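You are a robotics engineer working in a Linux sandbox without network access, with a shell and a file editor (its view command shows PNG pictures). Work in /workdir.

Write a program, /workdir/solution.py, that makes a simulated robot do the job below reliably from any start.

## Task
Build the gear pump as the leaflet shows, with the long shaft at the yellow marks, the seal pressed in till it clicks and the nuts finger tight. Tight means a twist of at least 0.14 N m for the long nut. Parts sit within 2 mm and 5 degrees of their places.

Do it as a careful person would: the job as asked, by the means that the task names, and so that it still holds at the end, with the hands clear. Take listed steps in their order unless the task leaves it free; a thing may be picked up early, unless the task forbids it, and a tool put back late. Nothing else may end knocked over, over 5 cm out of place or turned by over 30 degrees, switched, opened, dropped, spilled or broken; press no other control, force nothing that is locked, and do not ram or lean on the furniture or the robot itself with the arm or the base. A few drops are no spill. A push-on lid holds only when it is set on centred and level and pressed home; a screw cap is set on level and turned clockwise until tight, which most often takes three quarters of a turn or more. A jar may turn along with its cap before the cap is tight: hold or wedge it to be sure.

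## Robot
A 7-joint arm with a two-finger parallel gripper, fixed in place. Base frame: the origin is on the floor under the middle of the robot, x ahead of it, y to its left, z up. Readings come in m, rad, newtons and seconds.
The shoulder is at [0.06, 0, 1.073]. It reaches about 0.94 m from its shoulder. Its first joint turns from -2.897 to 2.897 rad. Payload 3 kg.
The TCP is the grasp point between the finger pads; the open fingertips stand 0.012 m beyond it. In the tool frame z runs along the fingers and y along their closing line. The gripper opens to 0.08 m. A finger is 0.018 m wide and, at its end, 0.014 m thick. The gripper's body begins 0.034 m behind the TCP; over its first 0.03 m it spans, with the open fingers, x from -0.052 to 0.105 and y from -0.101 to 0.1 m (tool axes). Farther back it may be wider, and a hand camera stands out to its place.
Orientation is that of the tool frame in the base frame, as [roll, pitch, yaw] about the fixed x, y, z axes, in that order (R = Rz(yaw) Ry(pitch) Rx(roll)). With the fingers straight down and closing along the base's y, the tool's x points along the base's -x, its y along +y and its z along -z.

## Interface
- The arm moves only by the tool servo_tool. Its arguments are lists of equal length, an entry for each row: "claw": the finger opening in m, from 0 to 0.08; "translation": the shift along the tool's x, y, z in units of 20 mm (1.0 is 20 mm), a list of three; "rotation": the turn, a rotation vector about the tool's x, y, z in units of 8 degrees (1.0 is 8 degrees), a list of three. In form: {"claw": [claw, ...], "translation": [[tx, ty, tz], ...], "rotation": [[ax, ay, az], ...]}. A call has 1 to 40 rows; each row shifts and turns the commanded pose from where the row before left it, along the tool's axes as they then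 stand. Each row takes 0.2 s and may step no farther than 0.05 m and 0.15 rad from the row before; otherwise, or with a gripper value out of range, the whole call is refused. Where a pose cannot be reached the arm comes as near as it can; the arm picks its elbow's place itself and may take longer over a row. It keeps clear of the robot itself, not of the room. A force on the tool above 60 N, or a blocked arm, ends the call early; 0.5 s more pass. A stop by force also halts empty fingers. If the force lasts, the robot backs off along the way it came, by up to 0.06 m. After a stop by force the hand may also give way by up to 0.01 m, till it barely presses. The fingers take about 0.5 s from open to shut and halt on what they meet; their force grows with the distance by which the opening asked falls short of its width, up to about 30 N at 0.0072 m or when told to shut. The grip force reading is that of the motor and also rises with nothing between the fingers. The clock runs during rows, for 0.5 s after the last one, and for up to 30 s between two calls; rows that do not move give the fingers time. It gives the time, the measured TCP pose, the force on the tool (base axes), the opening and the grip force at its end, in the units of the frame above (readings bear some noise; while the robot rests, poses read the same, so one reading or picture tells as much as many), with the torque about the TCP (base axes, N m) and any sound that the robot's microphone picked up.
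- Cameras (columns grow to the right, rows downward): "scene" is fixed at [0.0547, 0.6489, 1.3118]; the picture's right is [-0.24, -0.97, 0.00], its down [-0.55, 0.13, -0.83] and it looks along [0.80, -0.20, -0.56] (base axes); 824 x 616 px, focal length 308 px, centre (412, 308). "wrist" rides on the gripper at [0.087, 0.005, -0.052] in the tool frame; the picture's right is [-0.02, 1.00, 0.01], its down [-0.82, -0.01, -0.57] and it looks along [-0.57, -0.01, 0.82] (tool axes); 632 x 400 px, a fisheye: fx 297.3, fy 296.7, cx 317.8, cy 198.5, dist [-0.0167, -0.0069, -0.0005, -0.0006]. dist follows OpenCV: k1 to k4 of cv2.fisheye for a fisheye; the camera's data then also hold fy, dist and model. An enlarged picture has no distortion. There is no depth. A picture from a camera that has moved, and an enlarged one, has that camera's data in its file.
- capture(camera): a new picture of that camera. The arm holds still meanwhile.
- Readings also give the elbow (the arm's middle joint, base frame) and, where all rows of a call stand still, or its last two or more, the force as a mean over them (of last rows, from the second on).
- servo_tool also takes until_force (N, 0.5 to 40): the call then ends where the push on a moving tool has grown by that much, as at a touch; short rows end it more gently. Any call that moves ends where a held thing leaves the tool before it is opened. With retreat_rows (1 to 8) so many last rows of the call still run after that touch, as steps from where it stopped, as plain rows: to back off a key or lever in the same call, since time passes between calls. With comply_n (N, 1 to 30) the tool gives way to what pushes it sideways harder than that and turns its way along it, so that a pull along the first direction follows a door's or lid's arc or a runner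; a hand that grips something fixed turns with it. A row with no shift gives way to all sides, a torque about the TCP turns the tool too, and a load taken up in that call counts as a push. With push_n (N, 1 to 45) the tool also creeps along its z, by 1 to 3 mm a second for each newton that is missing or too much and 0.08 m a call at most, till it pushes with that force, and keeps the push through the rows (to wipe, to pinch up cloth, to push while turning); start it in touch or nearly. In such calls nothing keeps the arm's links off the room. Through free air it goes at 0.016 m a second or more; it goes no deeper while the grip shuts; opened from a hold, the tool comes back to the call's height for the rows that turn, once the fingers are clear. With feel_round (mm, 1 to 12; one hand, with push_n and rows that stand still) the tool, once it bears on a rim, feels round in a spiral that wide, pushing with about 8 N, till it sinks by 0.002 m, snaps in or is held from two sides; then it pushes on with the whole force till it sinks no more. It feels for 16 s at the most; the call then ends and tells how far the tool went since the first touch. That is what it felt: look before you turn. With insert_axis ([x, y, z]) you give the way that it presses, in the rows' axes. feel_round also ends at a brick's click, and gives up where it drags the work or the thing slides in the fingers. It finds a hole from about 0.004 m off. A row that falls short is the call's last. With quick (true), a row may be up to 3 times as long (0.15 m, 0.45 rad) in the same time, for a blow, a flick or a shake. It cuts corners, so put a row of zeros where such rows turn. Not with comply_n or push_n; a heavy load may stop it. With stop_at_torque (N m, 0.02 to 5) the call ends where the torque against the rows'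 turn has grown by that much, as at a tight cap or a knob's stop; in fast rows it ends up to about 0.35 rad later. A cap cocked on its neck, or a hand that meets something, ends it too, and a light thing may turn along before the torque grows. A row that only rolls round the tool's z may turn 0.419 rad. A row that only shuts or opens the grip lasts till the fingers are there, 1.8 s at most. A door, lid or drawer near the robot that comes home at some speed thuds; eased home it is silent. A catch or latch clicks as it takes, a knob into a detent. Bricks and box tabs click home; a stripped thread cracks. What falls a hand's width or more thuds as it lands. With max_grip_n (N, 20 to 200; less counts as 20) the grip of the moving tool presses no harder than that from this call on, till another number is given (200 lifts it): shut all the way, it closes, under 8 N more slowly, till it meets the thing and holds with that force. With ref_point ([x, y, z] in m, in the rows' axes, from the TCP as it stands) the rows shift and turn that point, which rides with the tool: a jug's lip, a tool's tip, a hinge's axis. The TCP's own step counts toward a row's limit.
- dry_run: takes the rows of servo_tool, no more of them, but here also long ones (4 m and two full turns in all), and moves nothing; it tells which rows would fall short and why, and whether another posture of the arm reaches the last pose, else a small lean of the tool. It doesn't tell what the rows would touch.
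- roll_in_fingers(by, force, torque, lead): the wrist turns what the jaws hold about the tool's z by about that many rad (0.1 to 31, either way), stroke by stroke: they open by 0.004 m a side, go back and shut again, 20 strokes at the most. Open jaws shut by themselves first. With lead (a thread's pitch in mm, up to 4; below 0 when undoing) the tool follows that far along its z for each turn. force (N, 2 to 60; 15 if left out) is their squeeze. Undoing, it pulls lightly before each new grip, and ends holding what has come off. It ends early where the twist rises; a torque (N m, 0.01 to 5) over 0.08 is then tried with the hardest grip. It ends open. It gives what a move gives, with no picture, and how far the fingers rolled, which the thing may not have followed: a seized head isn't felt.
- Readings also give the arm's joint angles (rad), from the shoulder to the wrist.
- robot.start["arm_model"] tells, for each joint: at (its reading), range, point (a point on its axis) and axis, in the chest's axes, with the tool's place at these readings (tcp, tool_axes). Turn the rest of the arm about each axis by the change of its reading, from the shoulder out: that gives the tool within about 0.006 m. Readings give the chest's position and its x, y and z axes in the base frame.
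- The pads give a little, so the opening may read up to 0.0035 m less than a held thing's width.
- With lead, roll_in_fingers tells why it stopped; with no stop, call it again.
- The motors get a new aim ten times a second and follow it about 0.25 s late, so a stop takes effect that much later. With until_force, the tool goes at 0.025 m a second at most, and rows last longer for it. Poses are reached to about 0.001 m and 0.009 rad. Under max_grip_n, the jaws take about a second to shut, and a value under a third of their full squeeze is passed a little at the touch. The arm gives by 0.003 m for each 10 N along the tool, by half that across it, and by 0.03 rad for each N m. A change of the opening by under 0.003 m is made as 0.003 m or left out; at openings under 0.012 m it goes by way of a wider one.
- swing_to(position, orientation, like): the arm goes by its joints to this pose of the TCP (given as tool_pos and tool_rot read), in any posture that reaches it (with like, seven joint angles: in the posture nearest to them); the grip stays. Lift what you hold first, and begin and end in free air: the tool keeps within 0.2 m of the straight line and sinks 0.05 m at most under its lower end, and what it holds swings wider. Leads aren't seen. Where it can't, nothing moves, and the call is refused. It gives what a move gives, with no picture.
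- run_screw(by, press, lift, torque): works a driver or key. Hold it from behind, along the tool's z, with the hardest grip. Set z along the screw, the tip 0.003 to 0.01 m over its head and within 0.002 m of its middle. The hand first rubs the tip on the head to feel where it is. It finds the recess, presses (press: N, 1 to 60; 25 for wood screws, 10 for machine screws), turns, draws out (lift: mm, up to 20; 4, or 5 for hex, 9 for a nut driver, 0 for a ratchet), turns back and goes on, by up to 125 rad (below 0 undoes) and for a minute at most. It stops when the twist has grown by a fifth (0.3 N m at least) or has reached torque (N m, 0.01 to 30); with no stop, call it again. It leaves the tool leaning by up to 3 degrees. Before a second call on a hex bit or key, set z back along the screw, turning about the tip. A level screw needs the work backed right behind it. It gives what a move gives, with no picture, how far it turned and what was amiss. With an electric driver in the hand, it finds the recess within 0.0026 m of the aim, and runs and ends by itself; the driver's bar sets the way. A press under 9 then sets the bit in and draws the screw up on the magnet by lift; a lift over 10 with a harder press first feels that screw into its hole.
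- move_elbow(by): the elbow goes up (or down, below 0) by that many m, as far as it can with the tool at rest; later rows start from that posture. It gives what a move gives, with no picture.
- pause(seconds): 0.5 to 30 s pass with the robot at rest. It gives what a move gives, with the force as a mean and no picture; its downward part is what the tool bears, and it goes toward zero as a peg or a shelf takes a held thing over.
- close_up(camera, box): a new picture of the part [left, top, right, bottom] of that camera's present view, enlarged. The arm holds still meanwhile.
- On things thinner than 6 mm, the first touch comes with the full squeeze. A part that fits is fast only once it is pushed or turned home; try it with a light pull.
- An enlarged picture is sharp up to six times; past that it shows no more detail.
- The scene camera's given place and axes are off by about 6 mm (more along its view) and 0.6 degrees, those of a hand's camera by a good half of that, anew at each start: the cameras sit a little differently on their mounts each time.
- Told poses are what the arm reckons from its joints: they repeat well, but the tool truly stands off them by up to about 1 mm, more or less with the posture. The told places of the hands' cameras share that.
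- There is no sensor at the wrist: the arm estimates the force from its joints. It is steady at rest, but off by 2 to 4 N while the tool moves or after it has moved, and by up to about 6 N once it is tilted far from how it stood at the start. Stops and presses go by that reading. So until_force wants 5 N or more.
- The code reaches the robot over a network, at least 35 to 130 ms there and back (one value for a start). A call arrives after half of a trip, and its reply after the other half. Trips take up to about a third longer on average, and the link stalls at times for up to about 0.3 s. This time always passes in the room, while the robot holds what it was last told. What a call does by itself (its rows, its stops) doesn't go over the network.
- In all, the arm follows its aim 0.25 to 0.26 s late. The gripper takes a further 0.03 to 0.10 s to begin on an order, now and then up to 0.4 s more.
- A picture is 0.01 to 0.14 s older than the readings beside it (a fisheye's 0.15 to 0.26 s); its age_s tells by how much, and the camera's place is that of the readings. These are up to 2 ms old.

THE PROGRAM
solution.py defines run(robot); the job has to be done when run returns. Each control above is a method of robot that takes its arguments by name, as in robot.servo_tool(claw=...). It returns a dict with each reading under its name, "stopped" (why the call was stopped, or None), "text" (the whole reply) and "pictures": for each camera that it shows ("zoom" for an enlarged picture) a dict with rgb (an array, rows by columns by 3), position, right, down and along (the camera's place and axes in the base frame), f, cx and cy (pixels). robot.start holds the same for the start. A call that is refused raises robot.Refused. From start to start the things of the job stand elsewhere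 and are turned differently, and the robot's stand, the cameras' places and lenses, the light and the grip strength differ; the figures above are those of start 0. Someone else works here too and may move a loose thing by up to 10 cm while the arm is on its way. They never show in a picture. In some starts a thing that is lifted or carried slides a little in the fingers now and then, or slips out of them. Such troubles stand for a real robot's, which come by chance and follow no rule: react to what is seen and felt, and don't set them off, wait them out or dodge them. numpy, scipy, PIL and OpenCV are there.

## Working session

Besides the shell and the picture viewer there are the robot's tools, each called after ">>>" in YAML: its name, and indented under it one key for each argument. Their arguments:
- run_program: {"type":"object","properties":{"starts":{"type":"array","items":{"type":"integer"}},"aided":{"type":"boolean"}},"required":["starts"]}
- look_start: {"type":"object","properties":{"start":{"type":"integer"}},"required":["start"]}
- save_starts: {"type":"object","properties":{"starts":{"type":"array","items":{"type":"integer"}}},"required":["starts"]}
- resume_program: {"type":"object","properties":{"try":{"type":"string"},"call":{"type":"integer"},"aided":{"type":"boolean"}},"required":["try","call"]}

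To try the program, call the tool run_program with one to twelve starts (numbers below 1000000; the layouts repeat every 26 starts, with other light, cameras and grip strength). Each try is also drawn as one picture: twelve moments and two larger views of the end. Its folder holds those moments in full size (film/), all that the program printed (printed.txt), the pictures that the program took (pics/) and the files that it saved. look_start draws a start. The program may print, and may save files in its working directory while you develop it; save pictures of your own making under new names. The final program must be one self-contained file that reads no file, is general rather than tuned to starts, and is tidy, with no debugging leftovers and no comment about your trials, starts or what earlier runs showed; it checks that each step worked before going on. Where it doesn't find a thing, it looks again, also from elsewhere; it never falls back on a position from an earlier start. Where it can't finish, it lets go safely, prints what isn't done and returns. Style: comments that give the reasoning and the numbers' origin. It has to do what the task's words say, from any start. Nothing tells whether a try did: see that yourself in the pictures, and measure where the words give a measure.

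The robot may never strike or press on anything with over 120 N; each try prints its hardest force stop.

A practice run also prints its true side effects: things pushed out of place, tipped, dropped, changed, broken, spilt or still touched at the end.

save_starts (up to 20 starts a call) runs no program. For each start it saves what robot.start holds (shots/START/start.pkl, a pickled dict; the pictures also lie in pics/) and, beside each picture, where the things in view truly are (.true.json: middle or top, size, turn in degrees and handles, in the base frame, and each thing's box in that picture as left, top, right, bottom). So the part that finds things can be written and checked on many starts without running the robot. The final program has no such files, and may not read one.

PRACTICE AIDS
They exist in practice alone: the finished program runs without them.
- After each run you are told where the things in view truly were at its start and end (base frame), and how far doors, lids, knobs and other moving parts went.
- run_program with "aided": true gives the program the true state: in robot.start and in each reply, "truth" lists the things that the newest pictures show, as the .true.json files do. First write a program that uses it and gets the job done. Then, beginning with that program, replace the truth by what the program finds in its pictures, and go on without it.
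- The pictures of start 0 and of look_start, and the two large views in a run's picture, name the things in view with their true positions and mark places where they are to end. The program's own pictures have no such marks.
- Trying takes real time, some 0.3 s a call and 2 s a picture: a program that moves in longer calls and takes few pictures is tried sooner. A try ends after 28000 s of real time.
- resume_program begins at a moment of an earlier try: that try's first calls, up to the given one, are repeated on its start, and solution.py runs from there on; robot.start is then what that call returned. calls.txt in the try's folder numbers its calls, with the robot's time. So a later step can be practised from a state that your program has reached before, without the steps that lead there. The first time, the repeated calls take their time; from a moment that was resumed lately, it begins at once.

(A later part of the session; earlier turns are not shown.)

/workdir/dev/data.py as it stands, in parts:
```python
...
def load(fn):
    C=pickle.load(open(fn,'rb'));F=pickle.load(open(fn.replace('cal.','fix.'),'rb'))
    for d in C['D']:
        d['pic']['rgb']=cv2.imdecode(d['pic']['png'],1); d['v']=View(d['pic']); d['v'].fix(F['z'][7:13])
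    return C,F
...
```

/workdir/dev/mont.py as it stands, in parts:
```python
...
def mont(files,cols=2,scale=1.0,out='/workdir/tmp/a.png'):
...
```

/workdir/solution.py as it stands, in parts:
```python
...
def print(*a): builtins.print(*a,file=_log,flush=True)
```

View /workdir/tmp/a.png

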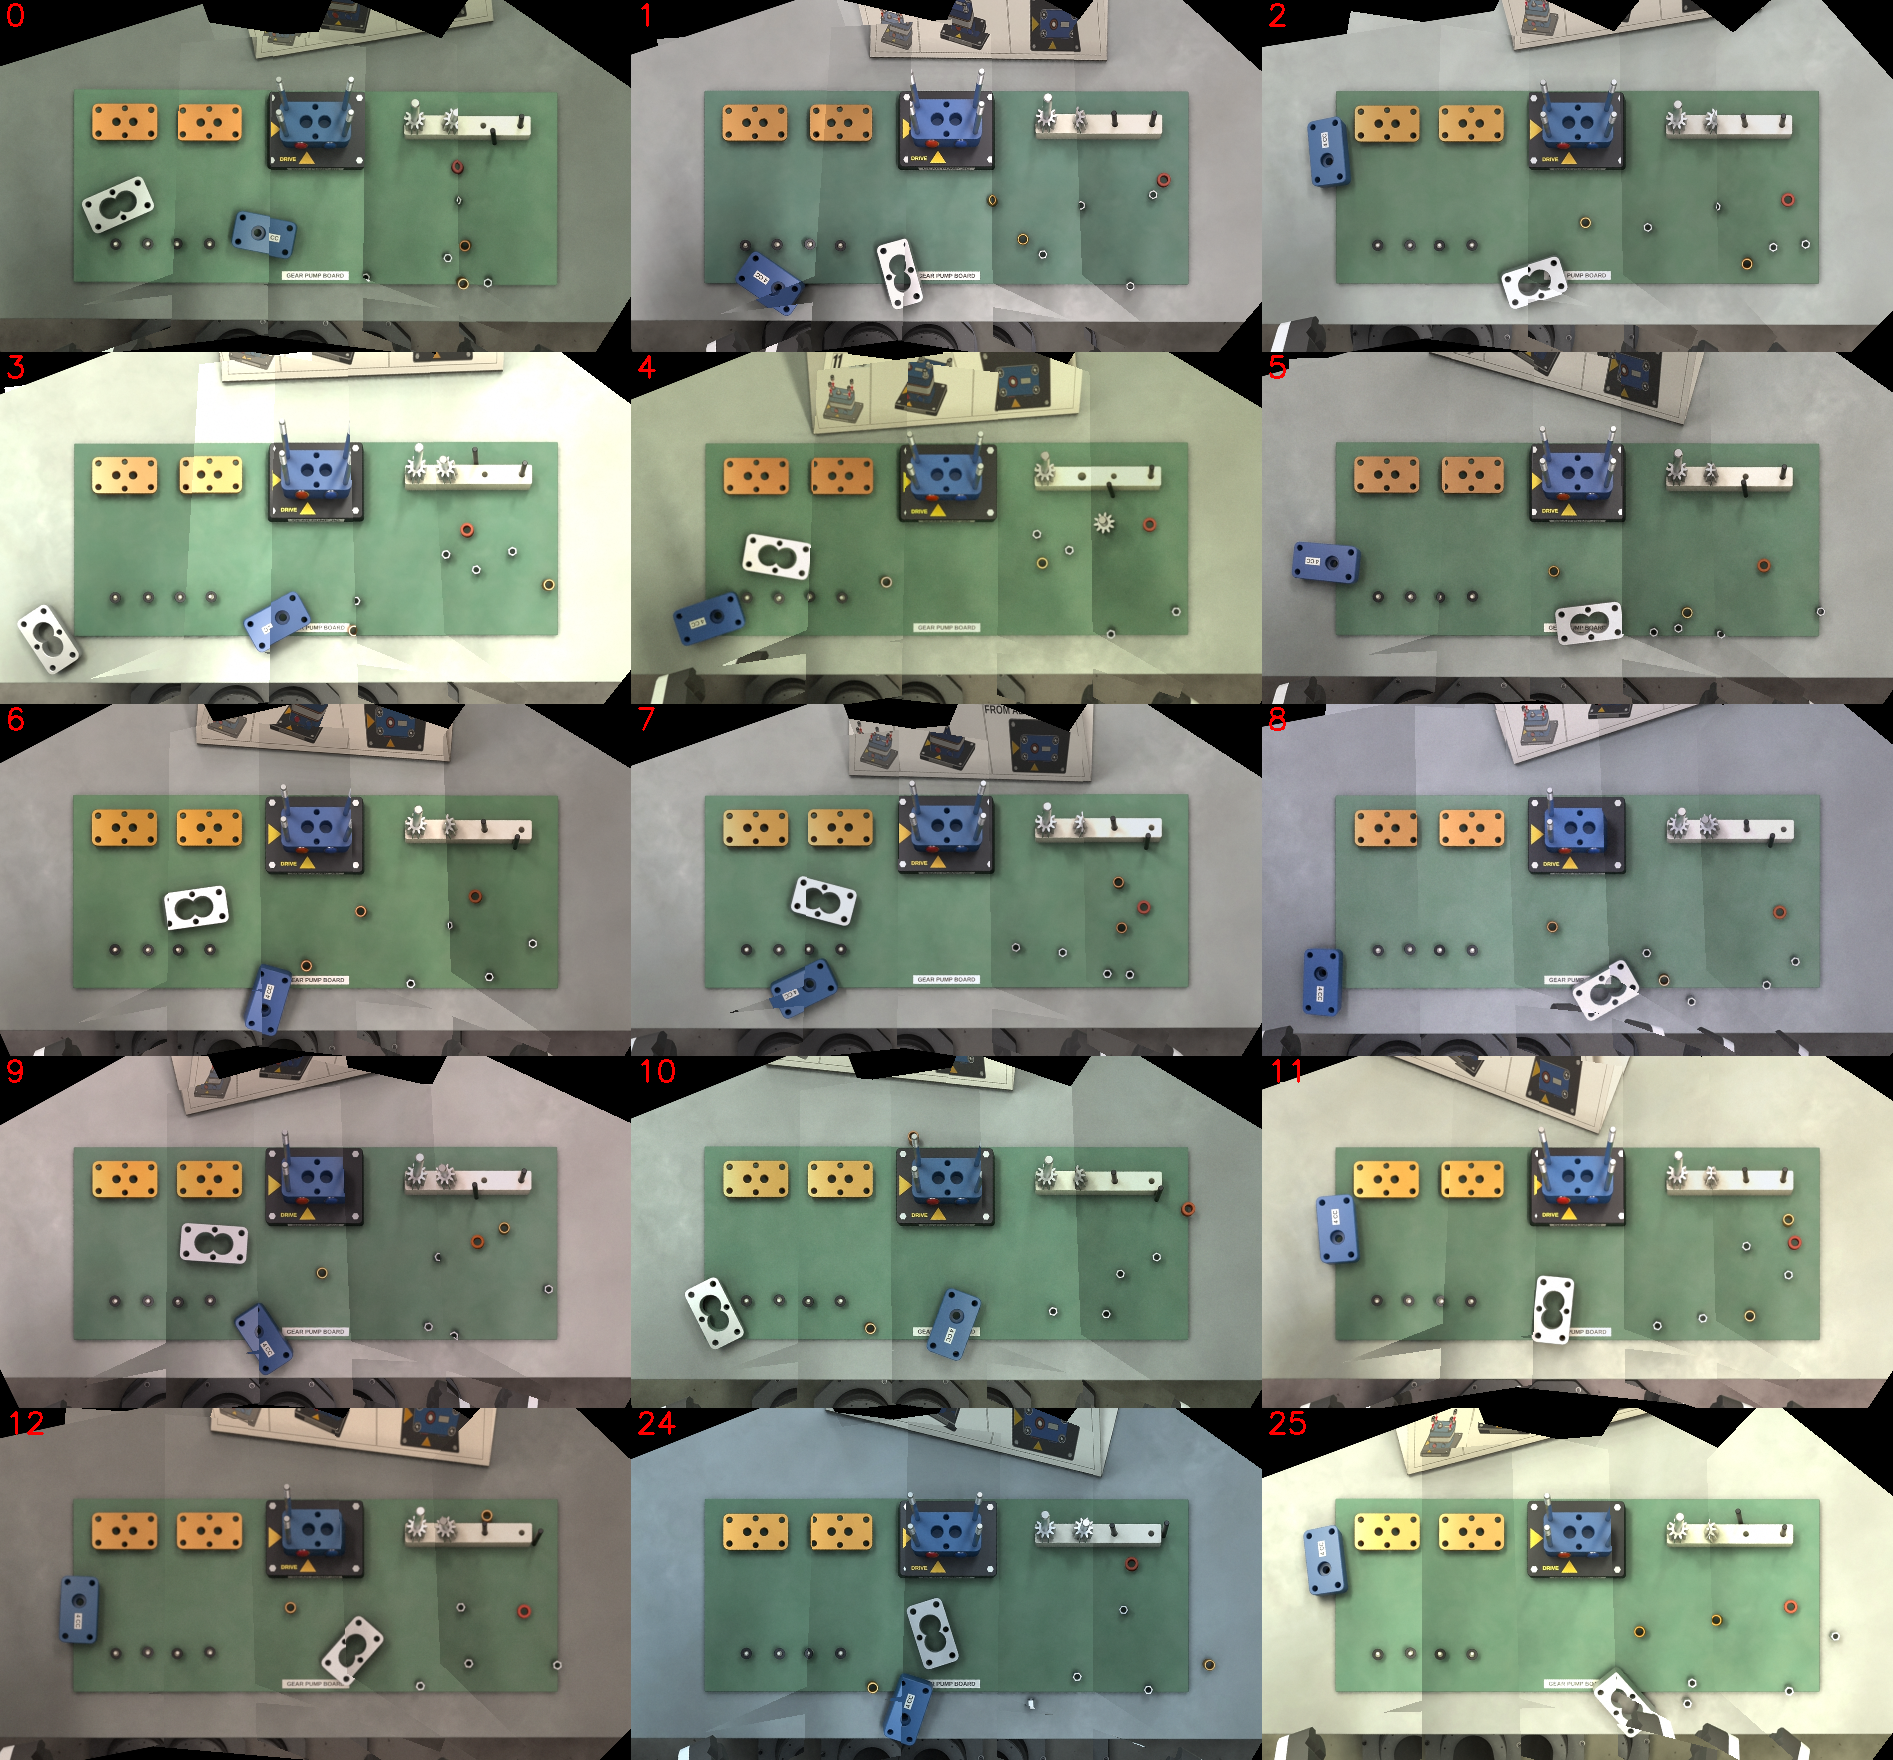

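```bash
cd /workdir && ls && ls dev tmp runs | head -150
```

```text
dev
pics
runs
shots
solution.py
start0
tmp
dev:
base.py
data.py
mont.py
vis0.py

runs:
003_start20
004_start0
005_start0
006_start0
006_start15
006_start6
007_start5
008_start104
008_start105
008_start106
008_start107
008_start108
008_start110
008_start111
008_start112
008_start113
008_start114
008_start115
008_start116
009_start117
009_start118
009_start119
009_start121
009_start122
009_start123
009_start124
009_start125
009_start126
009_start127
009_start128
009_start129

tmp:
a.png
b.png
ba.py
ba0.png
ba15.png
ba2.py
ba6.png
fix0.pkl
fix15.pkl
fix6.pkl
lay.py
lay2.py
m.py
o.py
tri.py
```

```bash
cd /workdir && cat dev/base.py && cat dev/vis0.py && cat dev/data.py && cat dev/mont.py
```

```text
import numpy as np, cv2, pickle, time
from scipy.spatial.transform import Rotation
UP=np.array([0,0,1.])
def rot(v): return cv2.Rodrigues(np.asarray(v,float))[0]
def rotvec(R): return Rotation.from_matrix(R).as_rotvec()
def down(yaw,pitch=0,roll=0):
    c,s=np.cos(yaw),np.sin(yaw)
    return np.array([[c,s,0],[s,-c,0],[0,0,-1.]])@rot([0,pitch,0])@rot([roll,0,0])
class Arm:
    def __init__(s,robot):
        s.r=robot; s.take(robot.start); s.claw=min(80,robot.start['grip_width']*1000); s.sync()
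        w=s.w=robot.start['pictures'].get('wrist') or robot.capture(camera='wrist')['pictures']['wrist']
        s.mR=s.R.T@np.c_[w['right'],w['down'],w['along']]; s.mp=s.R.T@(w['position']*1000-s.p)
        m=robot.start['arm_model']; c=np.array(robot.start['chest position'])
        s.q0=np.array(m['at']); s.lim=np.array(m['range']); s.pts=(np.array(m['point'])+c)*1000; s.ax=np.array(m['axis'])
        s.tcp0=(np.array(m['tcp'])+c)*1000; s.R0=np.array(m['tool_axes']).T
    def fk(s,q):
        R=np.eye(3);t=np.zeros(3);A=[];P=[]
        for a,p,d in zip(s.ax,s.pts,q-s.q0):
            A.append(R@a);P.append(R@p+t)
            R=R@rot(a*d); t=P[-1]-R@p
        p=R@s.tcp0+t; A=np.array(A)
        return p,R@s.R0,np.c_[np.cross(A,p-np.array(P))/300,A].T
    def ik(s,p,R):
        d=p-s.pts[0]; az=np.arctan2(d[1],d[0]); y=np.arctan2(R[0,1],-R[1,1])
        q7=(az+np.pi-y+3.93)%(2*np.pi)-3.93
        q=np.array([az,.5,0,1.7,0,.9,q7]); fr=[0,1,3,4,5,6]
        for i in range(40):
            pp,RR,J=s.fk(q); e=np.r_[(p-pp)/300,rotvec(R@RR.T)]
            if np.linalg.norm(e)<1e-3:
                return q if (q>s.lim[:,0]+.05).all() and (q<s.lim[:,1]-.05).all() and q[3]>.66 else None
            J=J[:,fr]; dq=np.linalg.solve(J.T@J+1e-4*np.eye(6),J.T@e); q[fr]+=dq/max(1,abs(dq).max()/.4)
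    def take(s,o):
        s.o=o; s.p=np.array(o['tool_pos'])*1000; s.R=Rotation.from_euler('xyz',o['tool_rot']).as_matrix(); s.q=np.array(o['joint angles']); return o
    def sync(s): s.cp=s.p.copy(); s.cR=s.R.copy()
    def go(s,p,R=None,claw=None,step=30,rest=0,turn=.14,**kw):
        R=s.cR if R is None else R
        if claw is not None: s.claw=claw
        r=rotvec(s.cR.T@R); d=np.array(p)-s.cp
        n=int(max(1,np.ceil(np.linalg.norm(d)/step),np.ceil(np.linalg.norm(r)/turn)))
        T=[((s.cR@rot(r*i/n)).T@d/n/20).tolist() for i in range(n)]
        o=s.take(s.r.servo_tool(claw=[s.claw/1000]*(n+rest),translation=T+[[0,0,0]]*rest,rotation=[(r/n/np.radians(8)).tolist()]*n+[[0,0,0]]*rest,**kw))
        s.cp=np.array(p,float); s.cR=R
        if o['stopped'] or np.linalg.norm(s.p-s.cp)>3 or 'push_n' in kw: print('SYNC',o['stopped'],(s.p-s.cp).round(1)); s.sync()
        return o
    def swing(s,p,R):
        q=s.ik(p,R)
        if q is None: print('no ik'); return False
        try: o=s.take(s.r.swing_to(position=(p/1000).tolist(),orientation=Rotation.from_matrix(R).as_euler('xyz').tolist(),like=q.tolist()))
        except s.r.Refused as e: print('refused',e); return False
        s.cp=np.array(p,float); s.cR=R
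        if o['stopped'] or np.linalg.norm(s.p-s.cp)>3: print('SYNC',o['stopped'],s.p-s.cp); s.sync()
        return True
    def zoom(s,X,half):
        Rc=s.R@s.mR; pc=s.p+s.R@s.mp
        q=Rc.T@(np.array(X)-pc); w=s.w
        th=np.arctan2(np.hypot(q[0],q[1]),q[2]); k=w['dist']
        td=th*(1+k[0]*th**2+k[1]*th**4+k[2]*th**6+k[3]*th**8)
        c=np.array([w['cx'],w['cy']])+w['f']*td*q[:2]/np.hypot(q[0],q[1])
        h=w['f']*half/np.linalg.norm(q)
        box=[max(0,c[0]-h),max(0,c[1]-h),min(632,c[0]+h),min(400,c[1]+h)]
        return s.r.close_up(camera='wrist',box=[int(b) for b in box])
    def look(s,X,R,dist,up=0):
        Rc=R@s.mR
        if not s.swing(np.array(X)-Rc@[0,-np.sin(up),np.cos(up)]*dist-R@s.mp,R): return False
        s.take(s.r.pause(seconds=1.0)); return True
def frame(T):
    pl=[t for t in T if t['name']=='side plate']
    dg=[t for t in T if t['name']=='drive gear']
    pl.sort(key=lambda t:np.linalg.norm(np.array(t['centre'])-dg[0]['centre']))
    u=np.array(dg[0]['centre'][:2])-pl[1]['centre'][:2]; L2=np.linalg.norm(u); s=L2/.478
    yaw=np.arctan2(u[1],u[0])+.008; M=rot([0,0,yaw]); o=(np.array(pl[0]['centre'][:2])+dg[0]['centre'][:2])/2
    return np.r_[o,pl[0]['foot_top_z'][0]]*1000+M@[6,-9,34]*s,M,yaw,s
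import numpy as np, cv2
from scipy.spatial.transform import Rotation as Rot
from scipy.optimize import least_squares
def rv(v): return cv2.Rodrigues(np.asarray(v,float))[0]
class View:
    def __init__(s,pic):
        s.pic=pic; s.R0=np.c_[pic['right'],pic['down'],pic['along']]
        U,_,V=np.linalg.svd(s.R0); s.R0=U@V
        s.p0=np.array(pic['position'])*1000; s.R=s.R0; s.p=s.p0
        s.f=pic['f']; s.c=np.array([pic['cx'],pic['cy']])-.5
        s.g=cv2.GaussianBlur(pic['rgb'].astype(np.float32).mean(2),(0,0),.8)
    def fix(s,x): s.R=s.R0@rv(x[3:6]/1000); s.p=s.p0+s.R0@x[:3]
    def proj(s,X):
        q=(X-s.p)@s.R; return s.c+s.f*q[:,:2]/q[:,2:]
    def edges(s,P,N,T,r):
        uv=s.proj(P); t=s.proj(P+T*.05)-uv; t/=np.linalg.norm(t,axis=1)[:,None]
        n=np.c_[t[:,1],-t[:,0]]; n*=np.sign((n*(s.proj(P+N*.05)-uv)).sum(1))[:,None]
        k=np.arange(-r-1,r+1.01,.5)
        m=(uv[:,None]+n[:,None]*k[None,:,None]).astype(np.float32)
        pr=cv2.remap(s.g,m[...,0],m[...,1],cv2.INTER_CUBIC,borderMode=cv2.BORDER_REPLICATE)
        g=pr[:,:-2]-pr[:,2:]; k=k[1:-1]
        i=(g*np.exp(-.5*(k/r/1.2)**2)).argmax(1); ok=(i>0)&(i<len(k)-1); i=i.clip(1,len(k)-2); j=np.arange(len(i))
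        a,b,c=g[j,i-1],g[j,i],g[j,i+1]
        d=k[i]+.5*(.5*(a-c)/np.minimum(a-2*b+c,-1e-6)).clip(-1,1)
        ok&=(b>2.5)&(uv>r+2).all(1)&(uv<630-r).all(1)
        return uv+n*d[:,None],n,ok
def circle(x,y,z,r,sg=1,n=36,a0=0,a1=2*np.pi):
    a=np.linspace(a0,a1,n,endpoint=False)+(a1-a0)/n/2; N=np.c_[np.cos(a),np.sin(a),0*a]
    return np.array([x,y,z])+N*r,N*sg,np.c_[-N[:,1],N[:,0],0*a]
def poly(pts,z,n=6):
    pts=np.array(pts,float); P=[];N=[];T=[];c=pts.mean(0)
    for a,b in zip(pts,np.roll(pts,-1,0)):
        t=(b-a)/np.linalg.norm(b-a); m=np.array([t[1],-t[0]]); m*=np.sign(m@(a-c))
        for u in np.linspace(.2,.8,n): P.append(np.r_[a+(b-a)*u,z]);N.append(np.r_[m,0]);T.append(np.r_[t,0])
    return np.array(P),np.array(N),np.array(T)
def join(L): return [np.vstack(x) for x in zip(*L)]
def draw(v,P,e=None,k=2):
    im=cv2.resize(v.pic['rgb'][...,::-1],None,fx=k,fy=k,interpolation=cv2.INTER_CUBIC)
    for u in v.proj(P): cv2.circle(im,tuple((((u+.5)*k-.5)*16).astype(int)),14,(0,0,255),-1,cv2.LINE_AA,4)
    if e is not None:
        for u in e[0][e[2]]: cv2.circle(im,tuple((((u+.5)*k-.5)*16).astype(int)),8,(0,255,0),-1,cv2.LINE_AA,4)
    return im
import sys,pickle,glob; sys.path.insert(0,'/workdir/dev')
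from vis0 import *
from mont import mont
def load(fn):
    C=pickle.load(open(fn,'rb'));F=pickle.load(open(fn.replace('cal.','fix.'),'rb'))
    for d in C['D']:
        d['pic']['rgb']=cv2.imdecode(d['pic']['png'],1); d['v']=View(d['pic']); d['v'].fix(F['z'][7:13])
    return C,F
FN={int(f.split('start')[1].split('/')[0])%26:f for f in sorted(glob.glob('/workdir/runs/00[789]*/cal.pkl'))}
def ortho(v,F,us,vs,z):
    U,W=np.meshgrid(us,vs); X=F['J']+np.c_[U.ravel(),W.ravel(),U.ravel()*0+z]*F['s']@F['R'].T
    m=v.proj(X).reshape(*U.shape,2).astype(np.float32)
    d=np.linalg.norm((X-v.p)[:,:2],axis=1).reshape(U.shape); d[((m<0)|(m>631)).any(2)]=1e9; d[m[...,1]>530]+=500
    return cv2.remap(v.pic['rgb'],m[...,0],m[...,1],1)[...,::-1],d
import cv2,sys,numpy as np,os
def mont(files,cols=2,scale=1.0,out='/workdir/tmp/a.png'):
    ims=[]
    for f in files:
        im=cv2.imread(f) if isinstance(f,str) else f
        if scale!=1: im=cv2.resize(im,None,fx=scale,fy=scale,interpolation=cv2.INTER_AREA if scale<1 else cv2.INTER_CUBIC)
        if isinstance(f,str): cv2.putText(im,os.path.basename(f)[:-4],(4,14),0,.45,(0,255,255),1)
        ims.append(im)
    H=max(i.shape[0] for i in ims);W=max(i.shape[1] for i in ims)
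    rows=-(-len(ims)//cols)
    M=np.zeros((rows*H,cols*W,3),np.uint8)
    for k,i in enumerate(ims): M[k//cols*H:k//cols*H+i.shape[0],k%cols*W:k%cols*W+i.shape[1]]=i
    cv2.imwrite(out,M)
if __name__=='__main__':
    mont(sys.argv[4:],int(sys.argv[2]),float(sys.argv[3]),'/workdir/tmp/%s.png'%sys.argv[1])
```

```bash
cd /workdir && cat tmp/ba2.py && sed -n '/^def run/,$p' solution.py
```

```text
import sys,pickle,glob; sys.path.insert(0,'dev')
from vis0 import *; from mont import mont
import base
np.set_printoptions(precision=2,suppress=True,linewidth=200)
def model():
    L=[]
    for a in(1,-1):
        L.append(circle(a*13.5,0,0,9.9,-1,48)); L.append(circle(0,a*21.5,0,4.85,-1))
        for b in(1,-1):
            L.append(circle(a*42,b*19,62.5,3.0,1,24))
            t=np.arange(6)*np.pi/3
            L.append(poly(np.c_[a*69+5.5*np.cos(t),b*49+5.5*np.sin(t)],-24.65,3))
    L.append(poly([(-26.2,-54.1),(-.8,-54.1),(-13.5,-34.8)],-25.7,12))
    L.append(poly([(-75.1,-16.2),(-75.1,16.2),(-54.8,0)],-25.7,12))
    return join(L)
P,N,T=model()
class Fake: pass
for fn in sorted(glob.glob('runs/00[789]*/cal.pkl')):
    C=pickle.load(open(fn,'rb'));J=C['J'];M=C['M'];s0=C['s']
    rb=Fake();rb.start=C['start'];arm=base.Arm(rb)
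    D=[d for d in C['D'] if d['tag']=='jig']
    for d in D: d['pic']['rgb']=cv2.imdecode(d['pic']['png'],1)
    V=[View(d['pic']) for d in D]
    def place(x,P,s=s0): return J+x[:3]+P*s@(rv(x[3:6]/1000)@M).T
    E=[]
    for v in V:
        best=[]
        for dx in range(-9,10,2):
          for dy in range(-9,10,2):
            x=np.r_[v.R@[dx,dy,0],0,0,0]
            a=v.proj(place(x,P-N*1.2)).astype(np.float32);b=v.proj(place(x,P+N*1.2)).astype(np.float32)
            sm=lambda a:cv2.remap(v.g,a[None,:,0],a[None,:,1],1,borderMode=1)
            best.append(((sm(a)-sm(b)).clip(-40,40).sum(),x))
        x=max(best,key=lambda b:b[0])[1]
        for r in (10,6,4,3,2):
            e=v.edges(place(x,P),N@M.T,T@M.T,r)
            x=least_squares(lambda x:np.r_[((v.proj(place(x,P))-e[0])*e[1]).sum(1)[e[2]],x[3:]*.03],x,loss='cauchy',f_scale=r/8).x
        E.append((v.proj(place(x,P))[::9],x))
    Js=[]
    for d,v in zip(D,V):
        p,R,Jac=arm.fk(np.array(d['o']['joint angles'])); Js.append(np.r_[Jac[:3]*300+np.cross(Jac[3:].T,v.p0-p).T,Jac[3:]])
    out='%s s0 %.3f'%(fn[9:17],s0)
    for name in 'ABC':
        def f(z):
            out=[]
            for v,e,Jc in zip(V,E,Js):
                v.fix(z[7:13])
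                if name=='B': d=Jc@z[13:20]/1000; v.p=v.p+d[:3]; v.R=rv(d[3:])@v.R
                if name=='C': v.p=v.p+z[13:22].reshape(3,3)@(v.p0-J)/1000
                out.append((v.proj(place(z[:6],P[::9],z[6]/100))-e[0]).ravel()*200/v.f)
            return np.r_[np.concatenate(out),z[7:13]*.01,z[13:]*.02]
        r=least_squares(f,np.r_[np.zeros(6),s0*100,np.zeros(15)]);z=r.x
        out+=' |%s rms %.3f s %.3f'%(name,r.fun[:-15].std(),z[6]/100)
        if name=='B': out+=' dq %s'%z[14:19]
        if name=='A': out+=' J %s'%(M.T@z[:3]); pickle.dump(dict(z=z,J=J+z[:3],R=rv(z[3:6]/1000)@M,s=z[6]/100),open(fn.replace('cal.','fix.'),'wb'))
    print(out)
def run(robot):
    a=Arm(robot)
    T=robot.start['truth']
    J,M,yaw,s=frame(T)
    D=[];TT={}
    def keep(tag,r):
        for t in r['truth']: TT[(t['name'],tuple(t['centre']))]=t
        pic=dict(list(r['pictures'].values())[0]); pic['png']=cv2.imencode('.png',pic.pop('rgb'))[1]
        D.append(dict(tag=tag,pic=pic,o={k:v for k,v in a.o.items() if k not in('pictures','truth','text')},cp=a.cp,cR=a.cR))
        print(tag,a.o['t'],r['text'][:5],((a.p-a.cp)).round(1),a.o['joint angles'])
    for t in T: TT[(t['name'],tuple(t['centre']))]=t
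    d=J-a.pts[0]; az=np.arctan2(d[1],d[0])
    a.swing(np.r_[a.pts[0][:2]+560*np.array([np.cos(az),np.sin(az)]),1130],down(az+np.pi,.25)); print(a.o['text'])
    a.take(robot.pause(seconds=1))
    keep('wide',robot.capture(camera='wrist'))
    for dy,tilt,dist in [(0,0,330),(0,0,200),(0,-.3,260),(-1.57,0,200),(-1.57,.4,200),(-1.57,0,330),(1.57,0,330),(1.57,.4,200),(1.57,0,200),(2.9,.6,260),(2.9,.6,180)]:
        if a.look(J,down(yaw-np.pi/2+dy,tilt),dist): keep('jig',a.zoom(J+UP*10,80))
    for u in (-330,-165,0,165,330):
        X=J+M@[u,-110,-42]*s; d=X-a.pts[0]; az=np.arctan2(d[1],d[0])
        for tilt in (.6,.7,.8,.9):
            if a.look(X,down(az,tilt),360,.15):
                keep('survey',a.zoom(X,190))
                for v in (-200,-20): keep('tile',a.zoom(J+M@[u,v,-42]*s,105))
                break
    keep('leaflet',robot.capture(camera='scene'))
    pickle.dump(dict(D=D,T=list(TT.values()),J=J,M=M,s=s,start=robot.start),open('cal.pkl','wb'))
    print('.'*2000)
_log=open('log.txt','w')
import builtins
def print(*a): builtins.print(*a,file=_log,flush=True)
```

View /workdir/start0/pics/000_wrist.png

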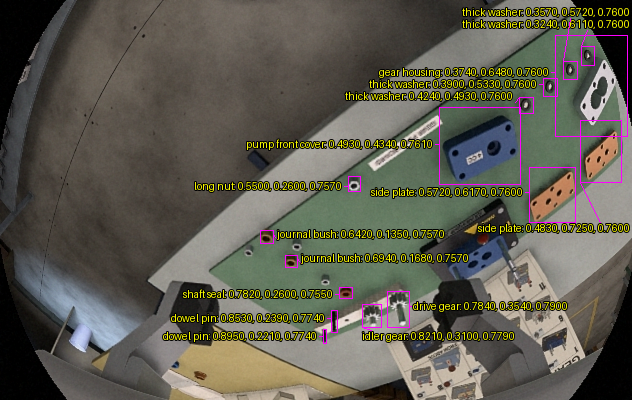

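```bash
cd /workdir && ls runs/006_start0 runs/006_start0/pics | head -70; python3 -c "
import pickle
C=pickle.load(open('runs/006_start0/cal.pkl','rb'))
print(C.keys() if isinstance(C,dict) else type(C))
D=C['D'] if isinstance(C,dict) else C
print([ (d['tag']) for d in D])
print(D[0].keys(), D[0]['pic'].keys())
for t in C['T']: print(t)
"
```

```text
runs/006_start0:
cal.pkl
calls.txt
film
film.png
pics
printed.txt
solution.py

runs/006_start0/pics:
000_scene.json
000_scene.png
000_wrist.json
000_wrist.png
003_zoom.json
003_zoom.png
006_zoom.json
006_zoom.png
008_zoom.json
008_zoom.png
010_zoom.json
010_zoom.png
012_zoom.json
012_zoom.png
015_zoom.json
015_zoom.png
017_zoom.json
017_zoom.png
019_zoom.json
019_zoom.png
022_zoom.json
022_zoom.png
024_zoom.json
024_zoom.png
026_zoom.json
026_zoom.png
029_zoom.json
029_zoom.png
031_zoom.json
031_zoom.png
035_zoom.json
035_zoom.png
039_zoom.json
039_zoom.png
043_zoom.json
043_zoom.png
046_zoom.json
046_zoom.png
048_zoom.json
048_zoom.png
053_zoom.json
053_zoom.png
055_zoom.json
055_zoom.png
058_zoom.json
058_zoom.png
062_zoom.json
062_zoom.png
065_zoom.json
065_zoom.png
067_zoom.json
067_zoom.png
072_zoom.json
072_zoom.png
074_zoom.json
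074_zoom.png
076_zoom.json
076_zoom.png
082_zoom.json
082_zoom.png
dict_keys(['D', 'T', 'o', 'M', 'start'])
['jig', 'jig', 'jig', 'jig', 'jig', 'jig', 'jig', 'jig', 'jig', 'jig', 'jig', 'jig', 'jig', 'jigside', 'holes', 'drive gear', 'drive gear', 'drive gear', 'idler gear', 'idler gear', 'idler gear', 'journal bush', 'journal bush', 'journal bush', 'dowel pin', 'dowel pin', 'dowel pin', 'side plate', 'side plate', 'side plate', 'gear housing', 'gear housing', 'gear housing', 'pump front cover', 'pump front cover', 'pump front cover', 'thick washer', 'thick washer', 'thick washer', 'shaft seal', 'shaft seal', 'shaft seal', 'long nut', 'long nut', 'long nut']
dict_keys(['tag', 'pic', 'o', 'cp', 'cR']) dict_keys(['position', 'right', 'down', 'along', 'f', 'cx', 'cy', 'age_s', 'rgb'])
{'name': 'drive gear', 'centre': [0.784, 0.354, 0.79], 'size': [0.032, 0.031, 0.076], 'yaw': -50.0, 'tilt': 0, 'foot_top_z': [0.752, 0.828]}
{'name': 'idler gear', 'centre': [0.821, 0.31, 0.779], 'size': [0.032, 0.031, 0.054], 'yaw': -50.0, 'tilt': 0, 'foot_top_z': [0.752, 0.805]}
{'name': 'journal bush', 'centre': [0.694, 0.168, 0.757], 'size': [0.018, 0.018, 0.014], 'yaw': -76.0, 'tilt': 0, 'foot_top_z': [0.75, 0.763]}
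{'name': 'dowel pin', 'centre': [0.853, 0.239, 0.774], 'size': [0.008, 0.008, 0.048], 'yaw': 159.0, 'tilt': 0, 'foot_top_z': [0.75, 0.798]}
{'name': 'side plate', 'centre': [0.572, 0.617, 0.76], 'size': [0.104, 0.058, 0.004], 'yaw': -50.0, 'tilt': 0, 'foot_top_z': [0.758, 0.762]}
{'name': 'journal bush', 'centre': [0.642, 0.135, 0.757], 'size': [0.018, 0.018, 0.014], 'yaw': -178.0, 'tilt': 0, 'foot_top_z': [0.75, 0.763]}
{'name': 'dowel pin', 'centre': [0.895, 0.221, 0.774], 'size': [0.008, 0.008, 0.048], 'yaw': 91.0, 'tilt': 0, 'foot_top_z': [0.75, 0.798]}
{'name': 'side plate', 'centre': [0.483, 0.725, 0.76], 'size': [0.104, 0.058, 0.004], 'yaw': -50.0, 'tilt': 0, 'foot_top_z': [0.758, 0.762]}
{'name': 'gear housing', 'centre': [0.374, 0.648, 0.76], 'size': [0.104, 0.058, 0.02], 'yaw': -27.0, 'tilt': 0, 'foot_top_z': [0.75, 0.77]}
{'name': 'pump front cover', 'centre': [0.493, 0.434, 0.761], 'size': [0.104, 0.058, 0.022], 'yaw': -61.0, 'tilt': 0, 'foot_top_z': [0.75, 0.772]}
{'name': 'thick washer', 'centre': [0.324, 0.611, 0.76], 'size': [0.018, 0.018, 0.004], 'yaw': 121.0, 'tilt': 0, 'foot_top_z': [0.758, 0.762]}
{'name': 'thick washer', 'centre': [0.357, 0.572, 0.76], 'size': [0.018, 0.018, 0.004], 'yaw': -68.0, 'tilt': 0, 'foot_top_z': [0.758, 0.762]}
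{'name': 'thick washer', 'centre': [0.39, 0.533, 0.76], 'size': [0.018, 0.018, 0.004], 'yaw': -56.0, 'tilt': 0, 'foot_top_z': [0.758, 0.762]}
{'name': 'thick washer', 'centre': [0.424, 0.493, 0.76], 'size': [0.018, 0.018, 0.004], 'yaw': 108.0, 'tilt': 0, 'foot_top_z': [0.758, 0.762]}
{'name': 'shaft seal', 'centre': [0.782, 0.26, 0.755], 'size': [0.022, 0.022, 0.01], 'yaw': 153.0, 'tilt': 0, 'foot_top_z': [0.75, 0.76]}
{'name': 'long nut', 'centre': [0.55, 0.26, 0.757], 'size': [0.015, 0.013, 0.014], 'yaw': 144.0, 'tilt': 0, 'foot_top_z': [0.75, 0.764]}
```

```bash
cd /workdir && cat > tmp/m.py <<'E'
import pickle,sys; sys.path.insert(0,'dev')
from mont import mont
C=pickle.load(open('runs/006_start0/cal.pkl','rb'))
D=C['D']
mont([d['pic']['rgb'][...,::-1].copy() for d in D[12:30]],6,.5,'tmp/a.png')
mont([d['pic']['rgb'][...,::-1].copy() for d in D[30:]],6,.5,'tmp/b.png')
E
python3 tmp/m.py
```

```text
(no output)
```

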